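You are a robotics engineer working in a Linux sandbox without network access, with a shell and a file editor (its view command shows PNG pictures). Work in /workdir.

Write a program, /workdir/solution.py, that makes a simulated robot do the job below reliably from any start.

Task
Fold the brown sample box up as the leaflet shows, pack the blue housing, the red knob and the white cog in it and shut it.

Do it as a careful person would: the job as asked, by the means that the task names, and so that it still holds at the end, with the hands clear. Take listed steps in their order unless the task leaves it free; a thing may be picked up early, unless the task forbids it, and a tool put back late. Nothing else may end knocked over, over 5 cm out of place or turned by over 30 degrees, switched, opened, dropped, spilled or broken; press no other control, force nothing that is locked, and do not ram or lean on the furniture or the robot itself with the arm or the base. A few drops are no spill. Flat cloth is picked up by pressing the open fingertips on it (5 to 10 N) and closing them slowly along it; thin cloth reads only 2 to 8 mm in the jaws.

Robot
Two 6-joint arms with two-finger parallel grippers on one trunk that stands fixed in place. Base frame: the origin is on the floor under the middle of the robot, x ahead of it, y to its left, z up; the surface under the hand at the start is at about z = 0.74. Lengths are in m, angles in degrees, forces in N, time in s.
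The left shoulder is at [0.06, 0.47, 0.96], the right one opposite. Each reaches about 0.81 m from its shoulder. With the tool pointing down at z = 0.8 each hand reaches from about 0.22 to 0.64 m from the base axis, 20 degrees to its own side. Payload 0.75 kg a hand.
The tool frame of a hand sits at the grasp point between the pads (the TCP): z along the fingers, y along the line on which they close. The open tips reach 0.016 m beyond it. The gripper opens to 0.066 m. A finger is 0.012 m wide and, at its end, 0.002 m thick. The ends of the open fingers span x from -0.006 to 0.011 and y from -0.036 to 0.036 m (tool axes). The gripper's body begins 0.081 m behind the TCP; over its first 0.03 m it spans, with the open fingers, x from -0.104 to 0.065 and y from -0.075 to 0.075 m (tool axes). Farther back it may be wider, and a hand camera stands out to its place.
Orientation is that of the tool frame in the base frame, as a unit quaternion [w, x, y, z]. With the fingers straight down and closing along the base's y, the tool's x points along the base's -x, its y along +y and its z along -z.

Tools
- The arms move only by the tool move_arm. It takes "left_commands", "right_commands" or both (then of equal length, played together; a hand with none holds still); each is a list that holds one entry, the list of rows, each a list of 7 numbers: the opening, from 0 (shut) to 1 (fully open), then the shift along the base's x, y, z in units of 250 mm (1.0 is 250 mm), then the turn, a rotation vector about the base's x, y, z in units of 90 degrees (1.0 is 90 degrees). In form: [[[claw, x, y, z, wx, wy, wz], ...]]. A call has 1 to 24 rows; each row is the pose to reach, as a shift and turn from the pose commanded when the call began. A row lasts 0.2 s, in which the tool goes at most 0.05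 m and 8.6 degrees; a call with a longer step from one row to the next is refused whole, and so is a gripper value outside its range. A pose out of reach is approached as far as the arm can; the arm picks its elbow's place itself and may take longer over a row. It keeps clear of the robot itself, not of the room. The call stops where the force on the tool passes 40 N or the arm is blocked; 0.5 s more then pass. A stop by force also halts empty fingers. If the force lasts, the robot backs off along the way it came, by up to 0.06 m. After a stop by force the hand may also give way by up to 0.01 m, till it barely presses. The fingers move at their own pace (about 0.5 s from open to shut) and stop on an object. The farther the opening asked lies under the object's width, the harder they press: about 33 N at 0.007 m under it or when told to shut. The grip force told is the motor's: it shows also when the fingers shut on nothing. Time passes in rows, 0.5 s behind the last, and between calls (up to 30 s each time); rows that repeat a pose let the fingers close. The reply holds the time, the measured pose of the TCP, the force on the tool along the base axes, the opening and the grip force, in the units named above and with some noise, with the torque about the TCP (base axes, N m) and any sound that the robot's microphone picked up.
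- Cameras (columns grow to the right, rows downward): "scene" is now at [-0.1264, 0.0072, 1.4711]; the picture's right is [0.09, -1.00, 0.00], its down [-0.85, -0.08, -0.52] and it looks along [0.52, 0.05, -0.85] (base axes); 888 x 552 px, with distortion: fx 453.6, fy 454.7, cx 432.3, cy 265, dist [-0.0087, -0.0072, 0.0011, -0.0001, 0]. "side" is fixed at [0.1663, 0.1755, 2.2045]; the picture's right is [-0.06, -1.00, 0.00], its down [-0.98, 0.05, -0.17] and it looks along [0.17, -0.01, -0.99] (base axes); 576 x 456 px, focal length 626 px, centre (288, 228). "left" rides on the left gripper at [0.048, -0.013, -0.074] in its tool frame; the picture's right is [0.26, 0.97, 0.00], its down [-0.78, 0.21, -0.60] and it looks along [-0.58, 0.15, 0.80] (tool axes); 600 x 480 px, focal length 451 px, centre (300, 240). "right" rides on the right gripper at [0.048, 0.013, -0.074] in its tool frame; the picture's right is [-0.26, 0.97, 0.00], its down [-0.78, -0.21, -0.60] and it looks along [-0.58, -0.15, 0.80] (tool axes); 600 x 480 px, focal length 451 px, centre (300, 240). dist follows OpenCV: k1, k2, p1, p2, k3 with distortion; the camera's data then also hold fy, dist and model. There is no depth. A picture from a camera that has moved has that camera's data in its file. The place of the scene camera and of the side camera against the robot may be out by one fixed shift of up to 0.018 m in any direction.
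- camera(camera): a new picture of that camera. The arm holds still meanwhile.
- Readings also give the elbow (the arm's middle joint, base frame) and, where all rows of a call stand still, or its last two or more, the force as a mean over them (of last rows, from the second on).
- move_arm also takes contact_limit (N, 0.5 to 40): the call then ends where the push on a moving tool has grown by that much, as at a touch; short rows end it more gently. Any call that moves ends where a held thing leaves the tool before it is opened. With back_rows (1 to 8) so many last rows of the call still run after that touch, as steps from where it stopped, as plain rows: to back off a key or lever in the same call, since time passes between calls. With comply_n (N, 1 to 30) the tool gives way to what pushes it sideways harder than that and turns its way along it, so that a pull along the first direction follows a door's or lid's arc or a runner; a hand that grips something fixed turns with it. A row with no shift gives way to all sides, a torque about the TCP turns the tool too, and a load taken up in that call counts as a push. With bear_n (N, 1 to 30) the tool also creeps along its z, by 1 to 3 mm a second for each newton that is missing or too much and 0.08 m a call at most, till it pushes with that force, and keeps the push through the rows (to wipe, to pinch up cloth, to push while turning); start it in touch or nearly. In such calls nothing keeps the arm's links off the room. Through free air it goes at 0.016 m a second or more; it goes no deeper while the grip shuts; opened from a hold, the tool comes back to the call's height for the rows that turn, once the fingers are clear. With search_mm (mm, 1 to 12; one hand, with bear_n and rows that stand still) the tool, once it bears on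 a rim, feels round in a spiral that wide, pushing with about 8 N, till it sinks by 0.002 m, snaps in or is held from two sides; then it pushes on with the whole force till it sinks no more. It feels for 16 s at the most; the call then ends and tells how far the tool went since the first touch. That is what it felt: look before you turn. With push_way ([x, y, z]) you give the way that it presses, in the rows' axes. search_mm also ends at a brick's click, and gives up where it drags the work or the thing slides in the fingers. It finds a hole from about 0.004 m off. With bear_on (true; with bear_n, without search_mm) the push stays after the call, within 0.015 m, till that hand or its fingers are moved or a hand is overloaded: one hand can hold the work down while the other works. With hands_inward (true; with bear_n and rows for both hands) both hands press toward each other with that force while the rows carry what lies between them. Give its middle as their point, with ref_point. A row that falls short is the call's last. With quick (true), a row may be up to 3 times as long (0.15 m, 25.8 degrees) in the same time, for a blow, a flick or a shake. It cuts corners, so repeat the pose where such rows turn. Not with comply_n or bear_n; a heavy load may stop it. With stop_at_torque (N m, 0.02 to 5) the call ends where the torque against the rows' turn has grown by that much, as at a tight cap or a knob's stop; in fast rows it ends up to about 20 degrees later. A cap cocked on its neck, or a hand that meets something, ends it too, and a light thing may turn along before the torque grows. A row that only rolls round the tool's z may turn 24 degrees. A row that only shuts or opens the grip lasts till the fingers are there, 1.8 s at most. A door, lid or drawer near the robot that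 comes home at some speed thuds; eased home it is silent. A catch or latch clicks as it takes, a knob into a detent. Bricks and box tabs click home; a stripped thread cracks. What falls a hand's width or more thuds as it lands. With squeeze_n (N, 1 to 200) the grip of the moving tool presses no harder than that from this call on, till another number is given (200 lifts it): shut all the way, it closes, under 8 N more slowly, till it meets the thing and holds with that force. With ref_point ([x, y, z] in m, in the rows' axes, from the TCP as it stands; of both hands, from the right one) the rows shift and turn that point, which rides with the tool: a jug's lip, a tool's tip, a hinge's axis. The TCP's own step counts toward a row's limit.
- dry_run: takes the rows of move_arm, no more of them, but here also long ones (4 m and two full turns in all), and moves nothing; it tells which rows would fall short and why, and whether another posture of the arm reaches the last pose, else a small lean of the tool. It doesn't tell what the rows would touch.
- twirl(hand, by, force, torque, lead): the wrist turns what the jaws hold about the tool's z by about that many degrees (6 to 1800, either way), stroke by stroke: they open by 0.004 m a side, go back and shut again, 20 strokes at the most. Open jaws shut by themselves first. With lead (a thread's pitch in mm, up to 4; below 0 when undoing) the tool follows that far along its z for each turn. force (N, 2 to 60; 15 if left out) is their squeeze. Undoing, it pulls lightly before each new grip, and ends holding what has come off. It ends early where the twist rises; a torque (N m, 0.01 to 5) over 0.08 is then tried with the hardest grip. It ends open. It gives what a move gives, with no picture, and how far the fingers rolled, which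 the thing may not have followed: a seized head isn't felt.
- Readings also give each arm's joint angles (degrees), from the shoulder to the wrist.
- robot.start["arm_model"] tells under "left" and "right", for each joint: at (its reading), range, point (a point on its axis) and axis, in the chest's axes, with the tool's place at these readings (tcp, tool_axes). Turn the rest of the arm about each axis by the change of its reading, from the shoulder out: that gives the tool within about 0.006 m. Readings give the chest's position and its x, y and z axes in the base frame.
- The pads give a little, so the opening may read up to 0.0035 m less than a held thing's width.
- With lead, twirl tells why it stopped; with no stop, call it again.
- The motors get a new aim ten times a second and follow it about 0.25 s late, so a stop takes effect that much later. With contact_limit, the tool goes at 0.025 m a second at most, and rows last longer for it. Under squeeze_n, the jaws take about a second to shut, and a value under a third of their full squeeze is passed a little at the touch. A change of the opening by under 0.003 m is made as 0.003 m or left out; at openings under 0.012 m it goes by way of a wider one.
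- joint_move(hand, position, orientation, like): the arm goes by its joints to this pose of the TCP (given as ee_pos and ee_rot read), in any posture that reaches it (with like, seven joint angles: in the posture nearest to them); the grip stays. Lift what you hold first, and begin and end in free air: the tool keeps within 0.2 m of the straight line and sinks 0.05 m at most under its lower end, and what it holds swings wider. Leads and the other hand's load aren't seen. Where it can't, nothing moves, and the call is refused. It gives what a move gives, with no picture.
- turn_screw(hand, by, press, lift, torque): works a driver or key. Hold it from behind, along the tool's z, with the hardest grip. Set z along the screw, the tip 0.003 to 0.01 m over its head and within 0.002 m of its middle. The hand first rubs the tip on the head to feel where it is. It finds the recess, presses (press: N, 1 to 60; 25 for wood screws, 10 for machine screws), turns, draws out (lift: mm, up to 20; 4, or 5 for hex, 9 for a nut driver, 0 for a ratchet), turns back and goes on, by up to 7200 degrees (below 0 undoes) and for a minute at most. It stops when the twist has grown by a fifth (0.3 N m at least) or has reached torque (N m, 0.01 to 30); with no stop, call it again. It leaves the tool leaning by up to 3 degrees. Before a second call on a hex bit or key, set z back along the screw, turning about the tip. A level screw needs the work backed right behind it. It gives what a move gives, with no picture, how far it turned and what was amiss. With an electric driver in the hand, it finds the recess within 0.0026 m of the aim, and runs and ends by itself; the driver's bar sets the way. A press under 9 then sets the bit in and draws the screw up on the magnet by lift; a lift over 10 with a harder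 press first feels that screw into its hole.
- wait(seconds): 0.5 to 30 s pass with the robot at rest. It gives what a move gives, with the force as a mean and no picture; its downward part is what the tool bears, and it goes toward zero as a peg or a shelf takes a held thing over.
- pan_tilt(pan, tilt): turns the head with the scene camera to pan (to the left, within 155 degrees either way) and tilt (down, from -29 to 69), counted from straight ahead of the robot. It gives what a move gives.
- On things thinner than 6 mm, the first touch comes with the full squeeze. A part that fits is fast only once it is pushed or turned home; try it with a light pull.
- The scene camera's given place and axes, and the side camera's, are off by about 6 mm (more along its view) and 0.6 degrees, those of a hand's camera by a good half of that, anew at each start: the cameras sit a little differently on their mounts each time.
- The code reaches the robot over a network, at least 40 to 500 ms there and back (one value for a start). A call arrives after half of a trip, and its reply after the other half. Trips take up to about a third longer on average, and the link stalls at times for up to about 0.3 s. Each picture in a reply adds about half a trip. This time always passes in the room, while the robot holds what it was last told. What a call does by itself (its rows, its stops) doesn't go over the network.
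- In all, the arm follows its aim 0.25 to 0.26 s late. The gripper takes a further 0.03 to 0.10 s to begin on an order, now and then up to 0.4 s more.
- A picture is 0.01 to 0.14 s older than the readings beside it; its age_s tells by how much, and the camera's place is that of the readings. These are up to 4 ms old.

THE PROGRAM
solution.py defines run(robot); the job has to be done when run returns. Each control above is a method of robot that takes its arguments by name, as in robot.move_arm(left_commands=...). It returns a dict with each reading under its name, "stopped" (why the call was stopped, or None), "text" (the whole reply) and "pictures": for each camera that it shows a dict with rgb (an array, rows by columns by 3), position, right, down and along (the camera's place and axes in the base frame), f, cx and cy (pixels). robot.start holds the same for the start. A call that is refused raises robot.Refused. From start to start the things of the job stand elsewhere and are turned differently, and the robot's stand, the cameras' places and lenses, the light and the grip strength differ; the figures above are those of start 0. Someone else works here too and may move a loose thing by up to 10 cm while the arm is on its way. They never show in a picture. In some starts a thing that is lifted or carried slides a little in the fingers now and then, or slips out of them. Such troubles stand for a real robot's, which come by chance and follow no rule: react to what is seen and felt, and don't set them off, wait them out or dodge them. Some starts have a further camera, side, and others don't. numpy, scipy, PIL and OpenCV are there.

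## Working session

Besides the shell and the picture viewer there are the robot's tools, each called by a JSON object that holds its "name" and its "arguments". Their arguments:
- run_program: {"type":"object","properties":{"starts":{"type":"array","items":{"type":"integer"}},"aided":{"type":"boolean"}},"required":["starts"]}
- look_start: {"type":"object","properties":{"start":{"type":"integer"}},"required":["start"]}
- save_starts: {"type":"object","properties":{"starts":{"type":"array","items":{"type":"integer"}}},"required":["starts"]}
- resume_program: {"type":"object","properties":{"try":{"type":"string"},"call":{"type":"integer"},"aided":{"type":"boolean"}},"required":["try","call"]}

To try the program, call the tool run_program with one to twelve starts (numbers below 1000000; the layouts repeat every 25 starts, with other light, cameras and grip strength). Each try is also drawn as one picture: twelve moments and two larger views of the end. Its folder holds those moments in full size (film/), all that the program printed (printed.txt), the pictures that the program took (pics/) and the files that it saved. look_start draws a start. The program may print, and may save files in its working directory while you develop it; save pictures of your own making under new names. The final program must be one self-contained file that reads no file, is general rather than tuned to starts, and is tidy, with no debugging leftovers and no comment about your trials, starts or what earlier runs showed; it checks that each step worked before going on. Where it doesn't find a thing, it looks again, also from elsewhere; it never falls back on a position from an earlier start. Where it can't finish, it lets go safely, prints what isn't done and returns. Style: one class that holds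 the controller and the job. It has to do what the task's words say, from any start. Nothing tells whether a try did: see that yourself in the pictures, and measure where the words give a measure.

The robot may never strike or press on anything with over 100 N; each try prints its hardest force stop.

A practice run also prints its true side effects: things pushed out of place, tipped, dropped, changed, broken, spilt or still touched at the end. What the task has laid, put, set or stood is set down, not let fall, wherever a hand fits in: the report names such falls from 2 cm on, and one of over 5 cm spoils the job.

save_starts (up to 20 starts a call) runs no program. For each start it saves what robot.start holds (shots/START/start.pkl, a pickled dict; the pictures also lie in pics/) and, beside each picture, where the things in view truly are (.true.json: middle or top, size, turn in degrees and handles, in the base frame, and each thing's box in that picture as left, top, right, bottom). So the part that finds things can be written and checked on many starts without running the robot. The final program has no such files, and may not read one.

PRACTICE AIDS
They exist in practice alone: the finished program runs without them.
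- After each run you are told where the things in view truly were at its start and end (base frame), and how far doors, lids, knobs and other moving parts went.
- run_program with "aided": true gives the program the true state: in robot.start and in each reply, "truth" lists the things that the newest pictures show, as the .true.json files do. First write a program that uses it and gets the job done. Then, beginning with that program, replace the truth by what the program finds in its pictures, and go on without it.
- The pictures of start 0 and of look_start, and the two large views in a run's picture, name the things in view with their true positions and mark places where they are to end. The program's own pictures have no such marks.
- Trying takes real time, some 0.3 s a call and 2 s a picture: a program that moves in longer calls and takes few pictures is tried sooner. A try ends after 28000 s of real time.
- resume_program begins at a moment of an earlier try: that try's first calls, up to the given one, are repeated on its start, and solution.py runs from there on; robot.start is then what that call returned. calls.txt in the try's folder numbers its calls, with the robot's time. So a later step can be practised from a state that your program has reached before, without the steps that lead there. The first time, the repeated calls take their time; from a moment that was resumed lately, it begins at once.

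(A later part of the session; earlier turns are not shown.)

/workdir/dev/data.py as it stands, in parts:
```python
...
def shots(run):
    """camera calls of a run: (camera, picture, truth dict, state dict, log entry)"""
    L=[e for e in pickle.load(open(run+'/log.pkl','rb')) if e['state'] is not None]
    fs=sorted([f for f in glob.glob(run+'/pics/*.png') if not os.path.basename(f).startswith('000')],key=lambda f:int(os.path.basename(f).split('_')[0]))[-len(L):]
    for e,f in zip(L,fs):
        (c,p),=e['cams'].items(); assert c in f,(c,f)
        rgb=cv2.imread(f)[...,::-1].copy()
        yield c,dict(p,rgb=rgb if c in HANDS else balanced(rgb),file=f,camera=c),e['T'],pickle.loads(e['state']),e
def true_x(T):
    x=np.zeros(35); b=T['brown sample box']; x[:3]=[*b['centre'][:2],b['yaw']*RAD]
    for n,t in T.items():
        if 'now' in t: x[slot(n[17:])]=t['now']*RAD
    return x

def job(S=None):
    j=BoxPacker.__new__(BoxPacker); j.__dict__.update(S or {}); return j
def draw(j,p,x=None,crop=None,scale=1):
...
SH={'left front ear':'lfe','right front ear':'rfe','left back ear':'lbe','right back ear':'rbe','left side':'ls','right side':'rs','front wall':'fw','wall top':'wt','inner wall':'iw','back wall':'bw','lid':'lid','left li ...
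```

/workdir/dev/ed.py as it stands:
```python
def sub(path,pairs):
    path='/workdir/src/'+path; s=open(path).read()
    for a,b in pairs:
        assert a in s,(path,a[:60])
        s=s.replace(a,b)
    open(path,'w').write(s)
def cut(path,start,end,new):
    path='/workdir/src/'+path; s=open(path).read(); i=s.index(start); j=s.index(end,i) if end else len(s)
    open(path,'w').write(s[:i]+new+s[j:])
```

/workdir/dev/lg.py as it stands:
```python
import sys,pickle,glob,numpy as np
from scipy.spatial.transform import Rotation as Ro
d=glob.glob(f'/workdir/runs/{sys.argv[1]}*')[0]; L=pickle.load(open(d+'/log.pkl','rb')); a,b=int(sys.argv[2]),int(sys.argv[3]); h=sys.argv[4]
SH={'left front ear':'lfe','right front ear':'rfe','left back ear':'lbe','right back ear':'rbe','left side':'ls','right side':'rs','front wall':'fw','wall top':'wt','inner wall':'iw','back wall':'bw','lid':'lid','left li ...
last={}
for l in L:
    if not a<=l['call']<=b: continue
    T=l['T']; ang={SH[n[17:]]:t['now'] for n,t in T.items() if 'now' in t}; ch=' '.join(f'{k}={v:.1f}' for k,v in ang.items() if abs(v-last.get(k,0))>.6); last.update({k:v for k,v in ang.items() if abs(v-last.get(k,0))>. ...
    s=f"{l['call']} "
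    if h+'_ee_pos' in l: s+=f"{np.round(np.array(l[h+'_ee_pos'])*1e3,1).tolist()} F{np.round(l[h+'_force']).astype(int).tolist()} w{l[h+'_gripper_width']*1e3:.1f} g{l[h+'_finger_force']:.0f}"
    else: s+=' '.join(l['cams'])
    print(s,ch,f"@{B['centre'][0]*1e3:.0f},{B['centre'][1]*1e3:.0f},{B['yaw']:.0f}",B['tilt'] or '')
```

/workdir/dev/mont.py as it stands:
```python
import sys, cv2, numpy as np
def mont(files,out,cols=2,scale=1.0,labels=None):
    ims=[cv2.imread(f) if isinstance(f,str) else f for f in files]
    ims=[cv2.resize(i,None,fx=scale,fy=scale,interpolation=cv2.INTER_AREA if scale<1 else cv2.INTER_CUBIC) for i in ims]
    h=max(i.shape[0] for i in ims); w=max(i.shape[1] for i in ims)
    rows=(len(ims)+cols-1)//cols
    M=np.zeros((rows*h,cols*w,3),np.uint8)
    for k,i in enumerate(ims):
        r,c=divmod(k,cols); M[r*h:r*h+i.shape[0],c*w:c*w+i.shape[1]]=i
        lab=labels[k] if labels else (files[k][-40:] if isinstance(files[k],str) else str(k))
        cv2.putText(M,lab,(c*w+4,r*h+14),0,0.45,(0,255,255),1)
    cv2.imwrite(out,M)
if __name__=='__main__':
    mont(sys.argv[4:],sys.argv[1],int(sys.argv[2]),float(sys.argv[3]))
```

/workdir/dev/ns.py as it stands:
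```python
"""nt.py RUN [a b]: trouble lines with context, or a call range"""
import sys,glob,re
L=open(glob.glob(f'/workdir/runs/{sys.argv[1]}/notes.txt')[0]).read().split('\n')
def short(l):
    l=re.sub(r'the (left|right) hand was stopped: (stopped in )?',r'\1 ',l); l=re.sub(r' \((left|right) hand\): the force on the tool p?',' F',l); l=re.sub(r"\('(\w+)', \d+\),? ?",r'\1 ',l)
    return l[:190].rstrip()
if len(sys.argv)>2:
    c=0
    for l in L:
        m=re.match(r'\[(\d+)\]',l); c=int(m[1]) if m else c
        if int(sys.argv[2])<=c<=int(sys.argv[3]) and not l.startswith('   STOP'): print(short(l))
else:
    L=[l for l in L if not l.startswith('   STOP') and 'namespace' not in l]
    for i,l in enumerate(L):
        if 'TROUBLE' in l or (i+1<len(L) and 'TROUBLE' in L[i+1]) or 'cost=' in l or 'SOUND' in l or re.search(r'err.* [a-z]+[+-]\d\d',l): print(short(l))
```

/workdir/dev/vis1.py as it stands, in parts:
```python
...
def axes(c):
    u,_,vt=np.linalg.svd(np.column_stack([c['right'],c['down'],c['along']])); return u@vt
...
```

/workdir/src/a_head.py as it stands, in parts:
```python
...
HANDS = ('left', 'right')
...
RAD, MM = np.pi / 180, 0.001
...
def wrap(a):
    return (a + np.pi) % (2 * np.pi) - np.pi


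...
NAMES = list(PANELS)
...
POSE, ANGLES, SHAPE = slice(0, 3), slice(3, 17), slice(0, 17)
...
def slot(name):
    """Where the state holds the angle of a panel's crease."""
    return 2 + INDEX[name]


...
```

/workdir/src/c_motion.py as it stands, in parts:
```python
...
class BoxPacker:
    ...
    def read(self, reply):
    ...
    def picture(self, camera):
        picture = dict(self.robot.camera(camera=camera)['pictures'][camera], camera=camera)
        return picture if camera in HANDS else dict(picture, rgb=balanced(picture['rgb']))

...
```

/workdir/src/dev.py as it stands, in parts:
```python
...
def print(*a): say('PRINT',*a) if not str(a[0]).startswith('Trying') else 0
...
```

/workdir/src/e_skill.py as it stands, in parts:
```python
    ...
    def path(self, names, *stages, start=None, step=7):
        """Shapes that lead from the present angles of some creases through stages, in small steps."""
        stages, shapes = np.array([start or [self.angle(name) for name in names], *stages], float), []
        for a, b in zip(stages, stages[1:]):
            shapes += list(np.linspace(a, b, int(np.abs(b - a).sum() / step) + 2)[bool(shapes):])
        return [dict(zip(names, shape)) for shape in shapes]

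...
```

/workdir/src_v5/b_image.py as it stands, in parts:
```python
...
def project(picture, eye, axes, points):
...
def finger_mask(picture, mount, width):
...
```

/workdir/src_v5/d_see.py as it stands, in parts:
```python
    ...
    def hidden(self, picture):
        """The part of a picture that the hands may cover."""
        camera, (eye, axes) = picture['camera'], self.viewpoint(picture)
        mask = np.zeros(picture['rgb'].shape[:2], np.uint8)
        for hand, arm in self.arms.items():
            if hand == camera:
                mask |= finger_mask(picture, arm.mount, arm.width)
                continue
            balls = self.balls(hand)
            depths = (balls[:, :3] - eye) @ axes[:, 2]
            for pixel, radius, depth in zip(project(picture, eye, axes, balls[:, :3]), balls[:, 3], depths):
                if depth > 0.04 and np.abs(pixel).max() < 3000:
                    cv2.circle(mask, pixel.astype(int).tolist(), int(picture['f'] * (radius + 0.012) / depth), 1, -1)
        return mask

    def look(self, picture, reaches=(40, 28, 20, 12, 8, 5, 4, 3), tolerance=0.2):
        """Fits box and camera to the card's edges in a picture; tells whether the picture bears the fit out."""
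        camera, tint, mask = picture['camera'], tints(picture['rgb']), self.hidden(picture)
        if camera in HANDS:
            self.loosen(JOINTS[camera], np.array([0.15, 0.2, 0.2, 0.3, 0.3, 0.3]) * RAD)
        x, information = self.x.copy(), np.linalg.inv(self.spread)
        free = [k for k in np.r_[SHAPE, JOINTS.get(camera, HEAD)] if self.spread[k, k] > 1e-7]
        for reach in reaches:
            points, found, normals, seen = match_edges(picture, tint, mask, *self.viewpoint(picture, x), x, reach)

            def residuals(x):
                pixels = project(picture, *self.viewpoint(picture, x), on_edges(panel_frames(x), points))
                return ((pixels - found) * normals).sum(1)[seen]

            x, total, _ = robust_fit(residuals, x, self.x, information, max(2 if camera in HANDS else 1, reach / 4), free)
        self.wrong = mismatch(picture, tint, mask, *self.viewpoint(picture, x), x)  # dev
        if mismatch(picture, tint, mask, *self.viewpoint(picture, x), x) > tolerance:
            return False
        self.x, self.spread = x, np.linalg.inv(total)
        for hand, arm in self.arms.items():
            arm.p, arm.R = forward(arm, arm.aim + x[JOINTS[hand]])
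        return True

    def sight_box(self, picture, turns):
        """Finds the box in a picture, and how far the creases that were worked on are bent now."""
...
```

```bash
cd /workdir && python3 dev/ns.py 068_start1 655 720; echo; ls runs/061_start4; tail -40 runs/061_start4/notes.txt | cut -c1-200
```

```text
[658] set down r:e-1,-0,-1 F-8,-9,5 w40 @376,-35,0
   item cog right None [ 0.33 -0.07  0.75]
[663] survey @376,-35,0 err 5,2,0.5  w0.08
== 15 [663] pack the cog
    swing_lid left turn=0 roll=0 cost=0.15
    grip_front right alon=-55 side=-1 heig=0.032 lean=-40 cost=3.21
[666] look r:e0,0,0 F-1,-8,2 w41 @376,-35,0 err 5,3,0.1  w0.14
[669] clamped r:e1,-1,-0 F3,9,-1 w9 @376,-35,1
[674] lid l:e5,1,8 F-8,13,5 w0 r:e2,-3,-1 F2,5,-1 w9 wt=79 iw=102 bw=88 lid=43 fl=31 @380,-39,-2
    tuck_flap right side=1 cost=0.0571
    tuck_flap left lean=55 roll=-90 cost=0.0532
[680] look l:e1,-4,7 F-9,9,3 w0 r:e-0,-0,0 F-7,-7,1 w52 bw=90 lid=62 fl=37 lbe=90 rbe=90 @380,-39,-2 err 3,6,1.2 rbe-6 w0.03
[687] backed l:e-0,-1,2 F-5,5,4 w0 r:e-1,0,-1 F-8,-6,3 w52 lid=64 fl=53 @380,-39,-2
[690] tuck l:e1,-0,1 F-8,9,5 w0 r:e-2,1,-2 F11,8,-2 w52 bw=85 lid=71 fl=72 @380,-39,-2
[692] tuck l:e2,-1,1 F-4,8,4 w0 r:e-2,2,-1 F8,5,-0 w52 fl=91 @380,-39,-2
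[694] tuck l:e1,-1,2 F-4,9,5 w0 r:e-2,4,1 F-7,-12,4 w52 fl=113 @380,-40,-2
[696] tuck l:e-0,-3,2 F-5,8,5 w0 r:e-3,5,2 F9,6,-3 w52 lid=74 fl=118 @379,-40,-2
[698] tuck l:e-2,-4,2 F-5,7,4 w0 r:e-4,6,1 F2,-1,5 w52 bw=88 lid=77 @379,-40,-2
[700] eased l:e1,-1,1 F-5,3,5 w0 r:e-2,2,-3 F-7,-8,3 w66 bw=90 fl=67 @378,-38,-2
[701] peak l:e1,-1,1 F-5,4,6 w0 r:e-3,1,-1 F-2,1,11 w66 lid=87 fl=33 @378,-38,-2
[703] free l:e1,-1,1 F-4,4,5 w0 r:e-2,2,-1 F1,2,-6 w66 bw=85 lid=67 fl=50 @378,-40,-2
[708] survey lid=50 @378,-40,-2 err 6,3,0.5 bw-28 lid-12 fl+29 rbe-6 w0.09
    swing_lid left turn=0 roll=0 cost=0.125
    grip_front right alon=-55 side=-1 heig=0.032 lean=-40 cost=1.58
[712] look r:e-0,-0,0 F0,1,-7 w40 lbe=87 @378,-40,-2 err 6,1,1.0 bw-28 lid-12 fl+29 rbe-6 w0.16
[716] clamped r:e-0,1,1 F2,4,-2 w9 bw=49 rbe=87 @377,-41,-1

calls.txt
film
film.png
log.pkl
pics
printed.txt
solution.py
state_shut.pkl
state_tucked.pkltail: cannot open 'runs/061_start4/notes.txt' for reading: No such file or directory
```

```bash
cd /workdir && python3 dev/lg.py 068_start1 664 706 left; python3 dev/lg.py 068_start1 664 706 right; ls runs/068_start1/pics | awk -F_ '$1>=660 && $1<=730' | grep png | tr '\n' ' '
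```

```text
664 [304.1, 443.1, 989.8] F[9, -2, 0] w53.5 g0 lbe=86.5 lw=92.2 bw=41.8 lid=5.9 ls=89.6 iw=100.1 wt=79.0 lfe=89.6 fw=89.6 fl=41.6 rw=101.9 rfe=89.6 rs=89.8 rbe=86.4 @376,-35,0 
665 [304.1, 443.1, 989.8] F[8, -1, 0] w53.5 g0  @376,-35,0 
666 right  @376,-35,0 
667 [304.1, 443.1, 989.8] F[8, -2, 0] w53.5 g0  @376,-35,0 
668 [304.1, 443.1, 989.8] F[9, -1, 1] w53.5 g0  @376,-35,0 
669 [304.1, 443.1, 989.8] F[9, -2, -1] w53.5 g0 iw=101.4 @376,-35,1 
670 [383.9, 268.5, 867.6] F[2, 0, 4] w0.0 g24  @376,-35,0 
671 [385.6, 266.9, 868.7] F[2, 1, -7] w0.0 g24  @376,-35,0 
672 [386.3, 267.3, 868.7] F[3, 0, -7] w0.0 g24  @376,-35,0 
673 [384.9, 207.7, 867.1] F[-7, 3, 4] w0.0 g24  @376,-35,0 
674 [388.7, -21.8, 904.4] F[-8, 13, 5] w0.0 g25 bw=88.1 lid=42.6 fl=31.1 @380,-39,-2 
675 [388.9, -22.1, 904.0] F[-7, 11, 5] w0.0 g24 wt=78.2 @380,-39,-2 
676 [386.8, -23.5, 902.5] F[-6, 9, 4] w0.0 g24 bw=90.5 lid=41.0 fl=37.0 rbe=90.0 @380,-39,-2 
677 [386.6, -23.7, 902.3] F[-6, 9, 3] w0.0 g24 lbe=90.0 @380,-39,-2 
678 [384.3, -43.5, 865.6] F[-10, 10, 2] w0.0 g25 lid=62.0 @380,-39,-2 
679 [384.3, -43.6, 865.3] F[-9, 9, 3] w0.0 g25  @380,-39,-2 
680 right  @380,-39,-2 
681 [384.3, -43.6, 865.3] F[-8, 9, 2] w0.0 g24  @380,-39,-2 
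682 [384.3, -43.6, 865.3] F[-8, 9, 3] w0.0 g24  @380,-39,-2 
683 [384.3, -43.6, 865.3] F[-9, 10, 3] w0.0 g24  @380,-39,-2 
684 [384.2, -43.5, 864.1] F[-8, 9, 2] w0.0 g25 lid=63.6 fl=52.9 @380,-39,-2 
685 [381.8, -42.7, 893.3] F[2, -2, -7] w0.0 g24  @380,-39,-2 
686 [390.3, 91.5, 794.9] F[-6, 4, 5] w0.0 g24 bw=89.8 @380,-39,-2 
687 [390.2, 65.7, 796.4] F[-6, 5, 4] w0.0 g24  @380,-39,-2 
688 [390.2, 65.7, 796.4] F[-6, 5, 4] w0.0 g24 bw=88.7 lid=65.3 fl=50.1 @380,-39,-2 
689 [391.5, 66.6, 796.2] F[-5, 7, 5] w0.0 g24 lbe=89.3 bw=85.2 lid=71.2 fl=72.3 rbe=89.3 @380,-39,-2 
690 [391.5, 66.3, 795.8] F[-8, 9, 5] w0.0 g24  @380,-39,-2 
691 [391.5, 66.3, 795.8] F[-7, 9, 5] w0.0 g25 fl=89.2 @380,-39,-2 
692 [392.4, 66.0, 796.3] F[-4, 8, 4] w0.0 g24 lid=70.4 fl=91.0 @380,-39,-2 
693 [392.5, 65.8, 796.4] F[-3, 8, 5] w0.0 g24 fl=112.5 @380,-39,-2 
694 [392.0, 65.5, 796.7] F[-4, 9, 5] w0.0 g24 fl=113.4 @380,-40,-2 
695 [390.6, 64.0, 796.7] F[-5, 8, 4] w0.0 g24 bw=86.4 lid=74.3 fl=117.9 @379,-40,-2 
696 [390.6, 64.0, 796.7] F[-5, 8, 4] w0.0 g24  @379,-40,-2 
697 [389.0, 62.8, 796.9] F[-4, 8, 5] w0.0 g24 bw=88.2 lid=76.7 @379,-40,-2 
698 [389.0, 62.8, 796.9] F[-6, 7, 4] w0.0 g25  @379,-40,-2 
699 [391.8, 66.8, 795.9] F[-6, 6, 5] w0.0 g24 bw=86.3 lid=78.3 fl=109.8 @378,-38,-2 
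700 [391.5, 65.9, 796.3] F[-5, 3, 5] w0.0 g25 lbe=90.0 bw=90.5 lid=76.1 fl=67.3 rbe=90.0 @378,-38,-2 
701 [391.5, 65.9, 796.3] F[-5, 4, 6] w0.0 g24 lid=86.6 fl=33.2 @378,-38,-2 
702 [391.5, 65.9, 796.3] F[-5, 4, 5] w0.0 g24 fl=28.7 @378,-38,-2 
703 [391.5, 65.9, 796.2] F[-4, 4, 5] w0.0 g24 lbe=89.3 bw=84.9 lid=67.1 fl=50.4 rbe=89.3 @378,-40,-2 
704 [391.5, 65.9, 796.2] F[-4, 4, 4] w0.0 g24  @378,-40,-2 
705 [389.3, 97.7, 819.2] F[7, -5, -8] w0.0 g24  @378,-40,-2 
706 [306.4, 444.1, 989.1] F[9, -1, 1] w0.0 g24  @378,-40,-2 
664 [284.2, -117.7, 840.2] F[0, 2, 5] w40.8 g0 lbe=86.5 lw=92.2 bw=41.8 lid=5.9 ls=89.6 iw=100.1 wt=79.0 lfe=89.6 fw=89.6 fl=41.6 rw=101.9 rfe=89.6 rs=89.8 rbe=86.4 @376,-35,0 
665 [285.2, -116.3, 840.6] F[-1, -8, 2] w40.8 g0  @376,-35,0 
666 right  @376,-35,0 
667 [323.7, -113.3, 794.8] F[-4, -8, 5] w40.8 g0  @376,-35,0 
668 [323.4, -115.0, 794.1] F[4, 8, -8] w40.8 g0  @376,-35,0 
669 [323.6, -115.6, 794.0] F[2, 9, -2] w8.6 g23 iw=101.4 @376,-35,1 
670 [323.6, -115.6, 794.0] F[4, 9, -1] w8.6 g24  @376,-35,0 
671 [323.6, -115.6, 794.0] F[2, 8, -2] w8.6 g23  @376,-35,0 
672 [323.6, -115.6, 794.0] F[2, 9, -1] w8.6 g24  @376,-35,0 
673 [323.6, -115.6, 794.0] F[3, 8, -1] w8.6 g24  @376,-35,0 
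674 [324.5, -117.6, 793.5] F[2, 5, -1] w8.6 g24 bw=88.1 lid=42.6 fl=31.1 @380,-39,-2 
675 [323.5, -118.5, 793.1] F[0, 3, -8] w21.6 g0 wt=78.2 @380,-39,-2 
676 [271.4, -116.0, 855.2] F[3, 10, -6] w21.6 g0 bw=90.5 lid=41.0 fl=37.0 rbe=90.0 @380,-39,-2 
677 [302.6, -452.6, 988.4] F[8, 1, -1] w21.6 g0 lbe=90.0 @380,-39,-2 
678 [302.6, -452.6, 988.4] F[8, 1, 0] w21.6 g0 lid=62.0 @380,-39,-2 
679 [376.7, -120.4, 903.8] F[-7, -7, 1] w51.8 g0  @380,-39,-2 
680 right  @380,-39,-2 
681 [383.4, -109.5, 886.1] F[-5, -5, 2] w51.8 g0  @380,-39,-2 
682 [382.9, -108.3, 889.5] F[7, 4, -5] w51.8 g0  @380,-39,-2 
683 [380.0, -108.4, 887.2] F[10, 8, -3] w51.8 g0  @380,-39,-2 
684 [381.2, -108.2, 873.9] F[-7, -8, 4] w51.8 g0 lid=63.6 fl=52.9 @380,-39,-2 
685 [381.3, -108.2, 873.8] F[-6, -8, 3] w51.8 g0  @380,-39,-2 
686 [381.3, -108.1, 873.8] F[-7, -6, 3] w51.8 g0 bw=89.8 @380,-39,-2 
687 [381.3, -108.1, 873.8] F[-8, -6, 3] w51.8 g0  @380,-39,-2 
688 [385.2, -97.8, 865.4] F[-8, -11, 1] w52.1 g0 bw=88.7 lid=65.3 fl=50.1 @380,-39,-2 
689 [382.9, -92.4, 854.2] F[10, 8, -1] w52.3 g1 lbe=89.3 bw=85.2 lid=71.2 fl=72.3 rbe=89.3 @380,-39,-2 
690 [382.8, -92.4, 854.2] F[11, 8, -2] w52.3 g1  @380,-39,-2 
691 [382.9, -86.6, 851.7] F[8, 5, 0] w52.3 g2 fl=89.2 @380,-39,-2 
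692 [382.8, -86.6, 851.7] F[8, 5, 0] w52.3 g1 lid=70.4 fl=91.0 @380,-39,-2 
693 [383.2, -77.4, 848.8] F[-8, -12, 3] w52.3 g1 fl=112.5 @380,-39,-2 
694 [383.2, -77.3, 848.8] F[-7, -12, 4] w52.3 g2 fl=113.4 @380,-40,-2 
695 [381.0, -80.6, 838.7] F[10, 6, -2] w52.3 g2 bw=86.4 lid=74.3 fl=117.9 @379,-40,-2 
696 [381.0, -80.5, 838.7] F[9, 6, -3] w52.3 g2  @379,-40,-2 
697 [380.5, -83.8, 828.6] F[1, -1, 6] w52.3 g1 bw=88.2 lid=76.7 @379,-40,-2 
698 [380.5, -83.8, 828.6] F[2, -1, 5] w52.3 g2  @379,-40,-2 
699 [380.3, -83.5, 828.5] F[3, -1, 5] w52.3 g1 bw=86.3 lid=78.3 fl=109.8 @378,-38,-2 
700 [384.0, -91.5, 835.2] F[-7, -8, 3] w65.8 g1 lbe=90.0 bw=90.5 lid=76.1 fl=67.3 rbe=90.0 @378,-38,-2 
701 [383.2, -94.9, 817.6] F[-2, 1, 11] w65.5 g0 lid=86.6 fl=33.2 @378,-38,-2 
702 [383.3, -94.9, 816.8] F[0, 0, 11] w65.5 g0 fl=28.7 @378,-38,-2 
703 [383.6, -94.0, 867.2] F[1, 2, -6] w65.8 g1 lbe=89.3 bw=84.9 lid=67.1 fl=50.4 rbe=89.3 @378,-40,-2 
704 [383.5, -94.1, 867.2] F[1, 2, -7] w65.8 g0  @378,-40,-2 
705 [383.6, -94.1, 867.3] F[2, 3, -7] w65.8 g0  @378,-40,-2 
706 [383.6, -94.2, 867.3] F[2, 2, -7] w65.8 g0  @378,-40,-2 
664_left.png 666_scene.png 667_scene.png 671_right.png 688_right.png 690_scene.png 691_scene.png 694_right.png 711_right.png 713_scene.png 716_right.png 730_right.png 
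```

```bash
cd /workdir && cat runs/061_start4/printed.txt | cut -c1-220 | tail -40; grep -n "def tuck" -A70 runs/061_start4/solution.py | head -120
```

```text
namespace(hand='right', side=1, cost=np.float64(0.060029558941867345)) namespace(hand='left', lean=55, roll=-90, cost=np.float64(0.04916233478659343)) 0.023742232330442002 [[-1.    0.05  0.02]
 [ 0.05  0.94  0.34]
 [-0.    0.34 -0.94]] [[-1.    0.05 -0.  ]
 [ 0.05  1.   -0.05]
 [-0.   -0.05 -1.  ]]
[665] backed l:e1,3,-4 F-7,5,6 w0 r:e0,0,0 F-7,-6,3 w52 fl=51 @385,-40,-3
[669] tuck l:e1,3,-4 F-2,4,2 w0 r:e-3,2,2 F10,10,-2 w52 bw=86 lid=73 fl=57 @384,-36,-4
[671] tuck l:e1,3,-4 F-5,7,3 w0 r:e-3,3,2 F9,9,-3 w52 fl=73 @384,-36,-4
[673] tuck l:e1,2,-3 F-3,8,3 w0 r:e-3,4,3 F0,-2,5 w52 fl=90 @384,-36,-4
[675] tuck l:e1,1,-3 F-2,6,3 w0 r:e-3,5,5 F9,6,-2 w52 lid=75 fl=95 @384,-37,-4
[677] tuck l:e1,1,-3 F-2,6,2 w0 r:e-4,4,3 F1,-2,4 w52 lid=79 fl=93 @384,-37,-4
[680] eased l:e1,2,-4 F-2,1,2 w0 r:e-2,2,1 F-7,-6,3 w66 lid=81 @384,-37,-4
[681] peak l:e1,2,-4 F-2,2,2 w0 r:e-3,-3,-7 F0,2,8 w66 bw=88 lid=94 fl=85 @384,-37,-4
[684] free l:e1,2,-4 F-2,2,1 w0 r:e-0,1,2 F1,2,-6 w66 @384,-37,-4
[689] == tucked @384,-37,-4
[689] peak @384,-37,-4
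[691] peak @384,-37,-4
[693] == shut @384,-37,-4
969:    def tuck_flap(self, hand):
970-        """Takes the lid over, one finger on it and one on its flap, and tucks that in while the other hand backs the box."""
971-        backer, ahead, rest, lid = OTHER[hand], self.x[2] / RAD - 90, self.angle('lid flap'), self.angle('lid')
972-
973-        def straddle(o, lid, flap, radius, width=0.052, lift=0.0):
974-            x = bent(self.x, {'back wall': 90, 'lid': lid, 'lid flap': flap})
975-            c, way, normal, axis = crease(x, 'lid flap', 0)
976-            _, along, top, _ = crease(x, 'lid', 0)
977-            tip = c + way * radius * MM + normal * CARD / 2
978-            depth = (c - tip) @ top + CARD / 2
979-            R = rot(axis * (np.arcsin(depth / width) + lift * RAD)) @ frame(-top, -along * o.side)
980-            return tip_at(tip, R, -o.side * width / 2), R, width, x
981-
982-        def pressing(o, lid):
983-            x = bent(self.x, {'back wall': 90, 'lid': lid, 'lid flap': 92})
984-            R = aim(ahead, 3, 90 * -o.side)
985-            return tip_at(on_panel(x, 'lid', 0, 240, -1.5), R, o.side * OPEN / 2), R, OPEN, x
986-
987-        def backing(o, back=0.0):
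988-            R = aim(ahead, o.lean, o.roll)
989-            return on_panel(self.x, 'base', 0, 85 + back, 41) - R @ [0.001, 0, TIP], R, 0, self.x
990-
991-        o = self.choose(lambda o: [straddle(o, lid, rest, 26, lift=35), straddle(o, 78, 101, 26), pressing(o, 90)],
992-                        lambda o: 0, hand=[hand], side=(1, -1))
993-        b = self.choose(lambda b: [backing(b)], lambda b: abs(b.lean - 55) / 40, self.balls(hand, [pressing(o, 90)]),
994-                        hand=[backer], lean=(45, 55, 65), roll=(90, -90, 0))
995-        p, R, width, _ = straddle(o, lid, rest, 26, lift=35)
996-        print(o, b, ball_gap(self.balls(hand, [(p, R, width)]), self.balls(backer)).min(), straddle(o, 78, 101, 26)[1], pressing(o, 90)[1])
997-        self.approach(hand, p - R[:, 2] * 0.03, R, width, 0)
998-        p = straddle(o, lid, rest, 26, lift=35)[0]
999-        self.go(hand, p + UP * 0.007, R, step=0.015, hold=1)
1000-        self.settle(hand)
1001-        self.go(hand, *straddle(o, lid + 1, rest + 5, 26, lift=30)[:3], step=0.004, hold=1)
1002-        self.rise(backer, 0.03, step=0.01)
1003-        self.travel(backer, *backing(b, 25)[:3])
1004-        self.settle(backer)
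1005-        self.go(backer, *backing(b)[:3], step=0.008, hold=1)
1006-        self.note('backed')
1007-        self.go(hand, *straddle(o, lid + 1, rest + 5, 26)[:3], hold=1)
1008-        self.picture('scene')
1009-        for lid, flap, radius in (67, 80, 28), (67, 92, 29), (68, 104, 30), (73, 104, 30), (78, 101, 26):
1010-            p, R, _, x = straddle(o, lid, flap, radius)
1011-            push = -crease(x, 'lid flap', 0)[2] * np.interp(flap, [rest, 104], [0, 6])
1012-            self.go(hand, p, R, None, push, step=0.005, hold=1)
1013-            self.go(backer, push=-push * [1, 1, 0])
1014-            self.note('tuck')
1015-        self.picture('scene')
1016-        self.go(backer, push=NONE)
1017-        self.go(hand, *pressing(o, 79)[:3], -UP * 2, step=0.005, hold=2)
1018-        self.note('eased')
1019-        self.move(hand, [(*pressing(o, 85)[:3], -UP * 5), (*pressing(o, 90)[:3], -UP * 8)], step=0.005, hold=2)
1020-        self.x = pressing(o, 90)[3]
1021-        self.dwell(5)
1022-        self.let_go(hand)
1023-        self.picture('scene')
1024-        self.note('free')
1025-        self.back_off(backer, 0, 0.04)
1026-        self.park(hand)
1027-
1028-    def press_lid(self):
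1029-        stages = between([(90, self.angle('lid') - 10, 130, 25), (90, 90, 130, 25)], 4)
1030-        o = self.choose(lambda o: [self.on_lid(o, stage) for stage in stages[::2]], lambda o: abs(o.turn) / 100,
1031-                        hand=HANDS, turn=range(0, 360, 30), roll=[0])
1032-        self.approach(o.hand, *self.on_lid(o, stages[0])[:3], 0.02)
1033-        self.move(o.hand, [self.on_lid(o, stage)[:2] for stage in stages], step=0.008)
1034-        self.go(o.hand, push=-UP * 8, hold=3)
1035-        self.dwell(5)
1036-        self.x = self.on_lid(o, stages[-1])[3]
1037-        self.let_go(o.hand)
1038-
1039-    def transfer(self, name, spots):
```

```bash
cd /workdir && python3 - <<'E'
import cv2,sys
sys.path.insert(0,'dev')
from mont import mont
fs=['runs/068_start1/pics/'+f for f in ['666_scene.png','671_right.png','688_right.png','713_scene.png','716_right.png']]
ims=[]
for f in fs:
    i=cv2.imread(f)
    ims.append(cv2.resize(i[130:370,290:590],(600,480),interpolation=cv2.INTER_CUBIC) if 'scene' in f else i)
mont(ims,'v/m.png',3,0.8,[f[-14:] for f in fs])
E
```

```text
(no output)
```

View /workdir/v/m.png

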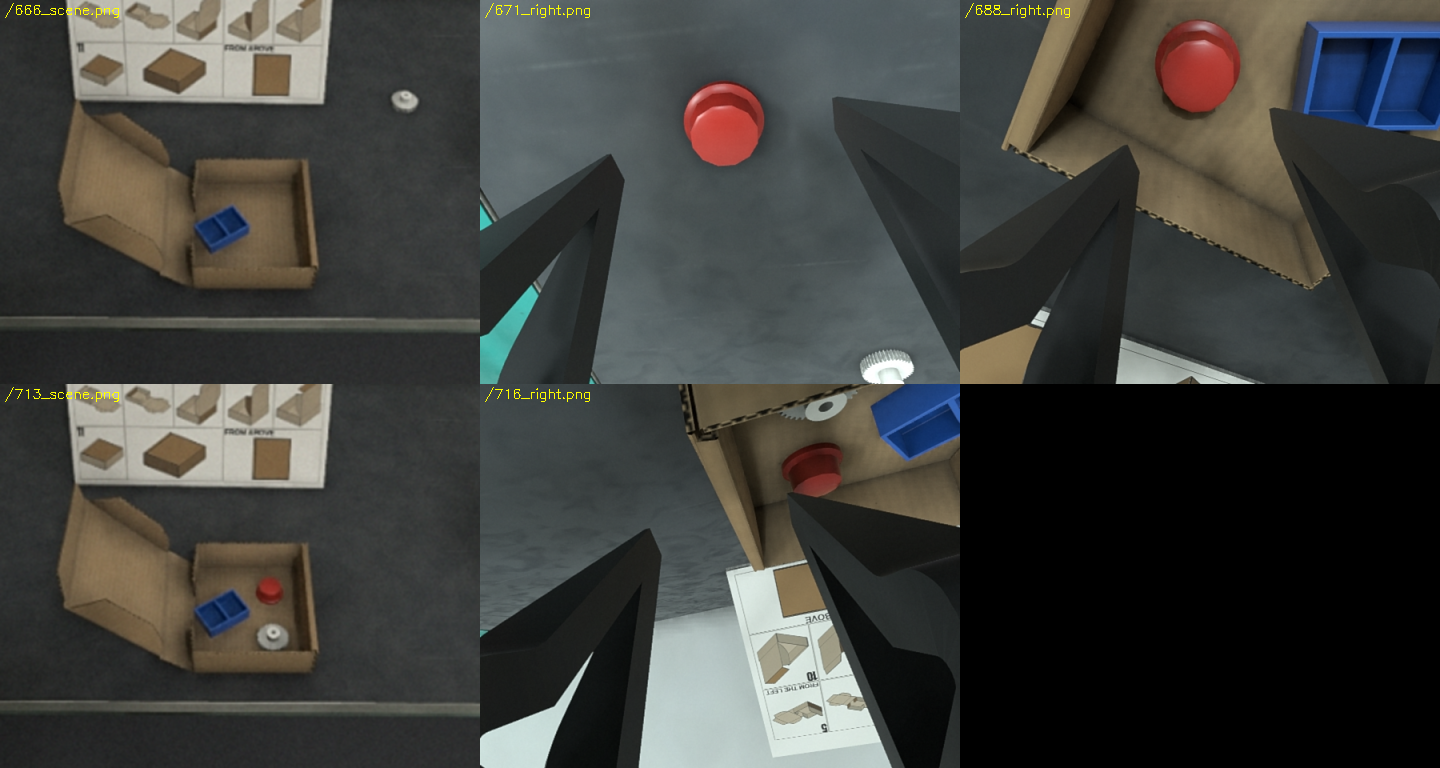

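```bash
cd /workdir && ls runs/068_start1/pics | grep png | awk -F_ '$1>=725 && $1<=790' | tr '\n' ' '; python3 - <<'E'
import cv2,sys,glob
sys.path.insert(0,'dev')
from mont import mont
fs=[f for f in sorted(glob.glob('runs/068_start1/pics/*.png')) if 725<=int(f.split('/')[-1].split('_')[0])<=770][:3]
fs+=sorted(glob.glob('runs/061_start4/pics/*.png'))[-3:]
ims=[]
for f in fs:
    i=cv2.imread(f)
    ims.append(cv2.resize(i[130:370,290:590],(600,480),interpolation=cv2.INTER_CUBIC) if 'scene' in f else i)
mont(ims,'v/m.png',3,0.8,[f[-14:] for f in fs])
E
```

```text
730_right.png 759_scene.png 763_right.png 780_right.png 790_scene.png 
```

View /workdir/v/m.png

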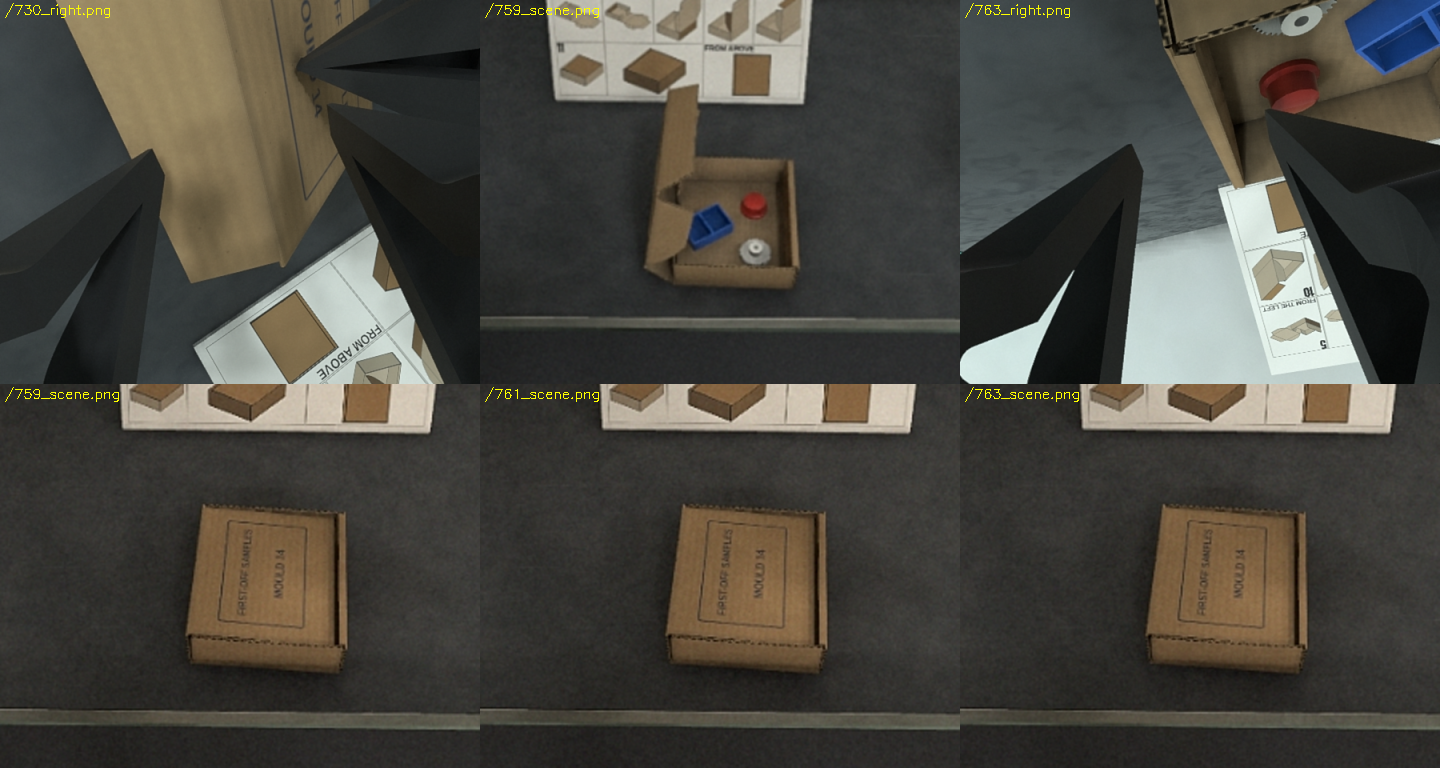

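```bash
cd /workdir && cat dev/data.py | head -50; cat dev/fake.py | head -80
```

```text
import sys,glob,pickle,json,os
sys.path.insert(0,'/workdir/dev')
exec(''.join(open(f).read() for f in sorted(glob.glob('/workdir/src/[a-f]_*.py'))))
from mont import mont
np.set_printoptions(suppress=True,linewidth=200,precision=3)
def shots(run):
    """camera calls of a run: (camera, picture, truth dict, state dict, log entry)"""
    L=[e for e in pickle.load(open(run+'/log.pkl','rb')) if e['state'] is not None]
    fs=sorted([f for f in glob.glob(run+'/pics/*.png') if not os.path.basename(f).startswith('000')],key=lambda f:int(os.path.basename(f).split('_')[0]))[-len(L):]
    for e,f in zip(L,fs):
        (c,p),=e['cams'].items(); assert c in f,(c,f)
        rgb=cv2.imread(f)[...,::-1].copy()
        yield c,dict(p,rgb=rgb if c in HANDS else balanced(rgb),file=f,camera=c),e['T'],pickle.loads(e['state']),e
def true_x(T):
    x=np.zeros(35); b=T['brown sample box']; x[:3]=[*b['centre'][:2],b['yaw']*RAD]
    for n,t in T.items():
        if 'now' in t: x[slot(n[17:])]=t['now']*RAD
    return x

def job(S=None):
    j=BoxPacker.__new__(BoxPacker); j.__dict__.update(S or {}); return j
def draw(j,p,x=None,crop=None,scale=1):
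    x=j.x if x is None else x; eye,axes=j.viewpoint(p,x); fr=panel_frames(x); rim=on_edges(fr)
    ok=(first_hit(fr,eye,rim)[0]>.97)&((rim-eye)@axes[:,2]>.02); px=project(p,eye,axes,rim)[ok]
    im=np.clip(p['rgb'],0,255).astype(np.uint8)[...,::-1]
    if p['camera']=='scene':
        c=project(p,eye,axes,on_panel(x,'base',0,60)[None])[0].astype(int); o=np.array([max(c[0]-150,0),max(c[1]-120,0)])
        im=cv2.resize(im[o[1]:o[1]+200,o[0]:o[0]+300],None,fx=2,fy=2,interpolation=cv2.INTER_CUBIC); px=(px-o+.5)*2-.5
    im=im.copy()
    for q in px[np.abs(px).max(1)<3000]: cv2.circle(im,(int(round(q[0])),int(round(q[1]))),0 if p['camera']=='scene' else 2,(0,255,0),-1)
    return im
SH={'left front ear':'lfe','right front ear':'rfe','left back ear':'lbe','right back ear':'rbe','left side':'ls','right side':'rs','front wall':'fw','wall top':'wt','inner wall':'iw','back wall':'bw','lid':'lid','left lid wing':'lw','right lid wing':'rw','lid flap':'fl'}
"""kinematic stand-in for the robot: checks that the code runs and shows what the planner picks"""
import sys,pickle,numpy as np,os,glob,time
from scipy.spatial.transform import Rotation as Ro
exec(open('/workdir/dev/data.py').read()); tx=true_x
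exec(open('/workdir/src/dev.py').read()); STATE=None; VERBOSE=bool(os.environ.get('V')); TO=int(os.environ.get("TO",99)); TRIES=4; TRACE=[]
import builtins; say=print=builtins.print
class Fake:
    class Refused(Exception): pass
    def __init__(s,n):
        s.start=pickle.load(open('/workdir/shots/4/start.pkl','rb')); s.s=dict(s.start); s.s.pop('pictures'); s.rows=0
    def move_arm(s,**k):
        for h in HANDS:
            if h+'_commands' in k:
                rows=np.array(k[h+'_commands'][0]); s.rows+=len(rows); d=np.diff(np.vstack([np.zeros(7),rows]),axis=0)
                assert np.linalg.norm(d[:,1:4],axis=1).max()<=.2001 and len(rows)<=24
                r=rows[-1]; s.s[h+'_ee_pos']=list(s.s[h+'_ee_pos']+r[1:4]*.25); q=s.s[h+'_ee_rot']
                q=(Ro.from_rotvec(r[4:]*np.pi/2)*Ro.from_quat([*q[1:],q[0]])).as_quat(); s.s[h+'_ee_rot']=[q[3],*q[:3]]; s.s[h+'_gripper_width']=max(r[0]*.066,.011)
        return dict(s.s,text='',stopped=None)
    def joint_move(s,hand,position,orientation,like): s.s[hand+'_ee_pos']=position; s.s[hand+'_ee_rot']=orientation; return dict(s.s,text='',stopped=None)
    def wait(s,**k): return dict(s.s,text='',stopped=None)
    pan_tilt=wait
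STICTION*=0; DRAG*=0; SAG*=0; STIFFNESS=STIFFNESS*1e6
class Off(Dev):
    def look(s,*a,**k): return True
    def picture(s,c): return None
    def note(s,t=''): t.startswith('TROUBLE') and print(t,sys.exc_info()[1])
    def mark(s,t):
        s.step+=1; VERBOSE and print('==',t)
        if s.step>=TO: raise Stop()
    def sight_item(s,n,p): return s.items[n]
    def search(s,n): pass
    def survey(s,*a):
        for h in HANDS: s.park(h)
        e=s.expected
        if len(e)==3 and 'front wall' in e and e['front wall'][0]==40: s.x=bent(s.x,LOCKED)
        else: s.x=bent(s.x,{n:v[1] for n,v in e.items()})
        s.expected={}
    def transfer(s,n,spots):
        c=s.items[n].centre.copy(); Dev.transfer(s,n,spots); len(spots)>1 and print('    moved',n,c[:2].round(2),s.items[n].centre[:2].round(2))
    def nudge(s,o): Dev.nudge(s,o); print("    nudge",o.hand,np.round(o.point*1e3),o.length,"lean",o.lean,"cost %.1f"%o.cost,s.x[:2].round(2),round(s.x[2]/RAD))
    def slide_box(s,n,g): Dev.slide_box(s,n,g); s.slides+=1
    def prepare(s):
        r=glob.glob(f'/workdir/runs/{"027" if s.n==4 else "062"}_start{s.n}')[0]; c,p,T,S,e=next(shots(r)); s.slides=0
        s.x[:3]=tx(T)[:3]; v=top_view(p,np.array(p['position']),camera_axes(p)); d=best_pose(v,np.r_[.5,0,s.x[2:]],[0])[:2]-s.x[:2]
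        v=top_view(p,np.array(p['position'])-[*d,0],camera_axes(p)); s.table,s.leaflet=find_table(v),find_leaflet(v)
        for n in ITEMS: t=T[FULL[n]]; s.items[n]=SimpleNamespace(centre=np.array(t['centre']),yaw=t['yaw']*RAD,radius=ITEMS[n].radius)
        s.prepared=True; print('START',s.n,s.x[:2].round(2),round(s.x[2]/RAD),'front %.2f right %.2f'%(s.table.front,s.table.right),'leaf',s.leaflet[0][:2].round(2))
def make(n):
    j=Off(Fake(n)); j.n=n; return j
if __name__=='__main__':
  for n in sys.argv[1:]:
    j=make(int(n)); t=time.time()
    try: j.run()
    except Stop as e: print('stop',j.step)
    print('   slides',j.slides,'rows',j.robot.r.rows*.2,f'cpu {time.time()-t:.0f}')
```

```bash
cd /workdir && python3 - <<'E'
exec(open('/workdir/dev/ed.py').read())
sub('d_see.py',[("""        \"\"\"The part of a picture that the hands may cover.\"\"\"""","""        \"\"\"The part of a picture that the hands and the items may cover.\"\"\""""),
("""        for hand, arm in self.arms.items():
            if hand == camera:
                mask |= finger_mask(picture, arm.mount, arm.width)
                continue
            balls = self.balls(hand)
            depths = (balls[:, :3] - eye) @ axes[:, 2]
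            for pixel, radius, depth in zip(project(picture, eye, axes, balls[:, :3]), balls[:, 3], depths):
                if depth > 0.04 and np.abs(pixel).max() < 3000:
                    cv2.circle(mask, pixel.astype(int).tolist(), int(picture['f'] * (radius + 0.012) / depth), 1, -1)
        return mask
""","""        if camera in HANDS:
            mask |= finger_mask(picture, self.arms[camera].mount, self.arms[camera].width)
        balls = np.vstack([self.balls(hand) for hand in HANDS if hand != camera])
        depths = (balls[:, :3] - eye) @ axes[:, 2]
        for pixel, radius, depth in zip(project(picture, eye, axes, balls[:, :3]), balls[:, 3], depths):
            if depth > 0.04 and np.abs(pixel).max() < 3000:
                cv2.circle(mask, pixel.astype(int).tolist(), int(picture['f'] * (radius + 0.012) / depth), 1, -1)
        return mask
""")])
E
git diff 2>/dev/null | head -0
cat > dev/t_lid.py <<'E'
exec(open('/workdir/dev/data.py').read())
def errs(x,T):
    d=x[SHAPE]-true_x(T)[SHAPE]
    return f"err {d[0]*1e3:.0f},{d[1]*1e3:.0f},{wrap(d[2])/RAD:.1f} "+' '.join(f'{SH[n]}{d[slot(n)]/RAD:+.0f}' for n in NAMES[1:] if abs(d[slot(n)])>3*RAD)
ims=[]
for c,p,T,S,e in shots('runs/068_start1'):
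    if e['call'] in (663,666,680,708,712):
        j=job(S); t=true_x(T)
        print(e['call'],c,{SH[n]:round(t[slot(n)]/RAD) for n in ('back wall','lid','lid flap')},errs(j.x,T))
        if c=='scene':
            if e['call']==708: j.expected={'back wall':(41,50,90),'lid':(23,50,96),'lid flap':(28,55,95)}
            print(j.sight_box(p,range(-45,46,3)),errs(j.x,T),j.wrong)
        else: print(j.look(p),errs(j.x,T),j.wrong)
        ims.append(draw(j,p))
mont([cv2.resize(i,(600,480 if i.shape[0]==480 else 400)) if i.shape[0]==480 else cv2.copyMakeBorder(i,0,80,0,0,0) for i in ims],'v/m.png',3,0.8)
E
python3 dev/t_lid.py
```

```text
663 scene {'bw': 42, 'lid': 6, 'fl': 42} err 5,2,0.5 wt+3
True err 5,2,0.5 wt+3 0.07562584870996086
666 right {'bw': 42, 'lid': 6, 'fl': 42} err 5,2,0.5 wt+3
True err 5,3,0.1 wt+3 0.1351018708902136
680 right {'bw': 90, 'lid': 62, 'fl': 37} err 1,7,2.1 wt+4 lid+4 lbe-3 rbe-6
True err 3,6,1.2 wt+4 lid+4 lbe-3 rbe-6 0.029268691264500588
708 scene {'bw': 85, 'lid': 50, 'fl': 50} err 5,7,1.2 wt+4 bw+5 lid+40 fl+30 rbe-6
True err 6,3,0.7 wt+4 bw-39 lid+4 rbe-5 0.0864517945481412
712 right {'bw': 85, 'lid': 50, 'fl': 51} err 6,3,0.5 wt+4 bw-28 lid-12 fl+29 rbe-6
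True err 6,1,1.0 wt+4 bw-28 lid-12 fl+29 rbe-6 0.15547703180212014
```

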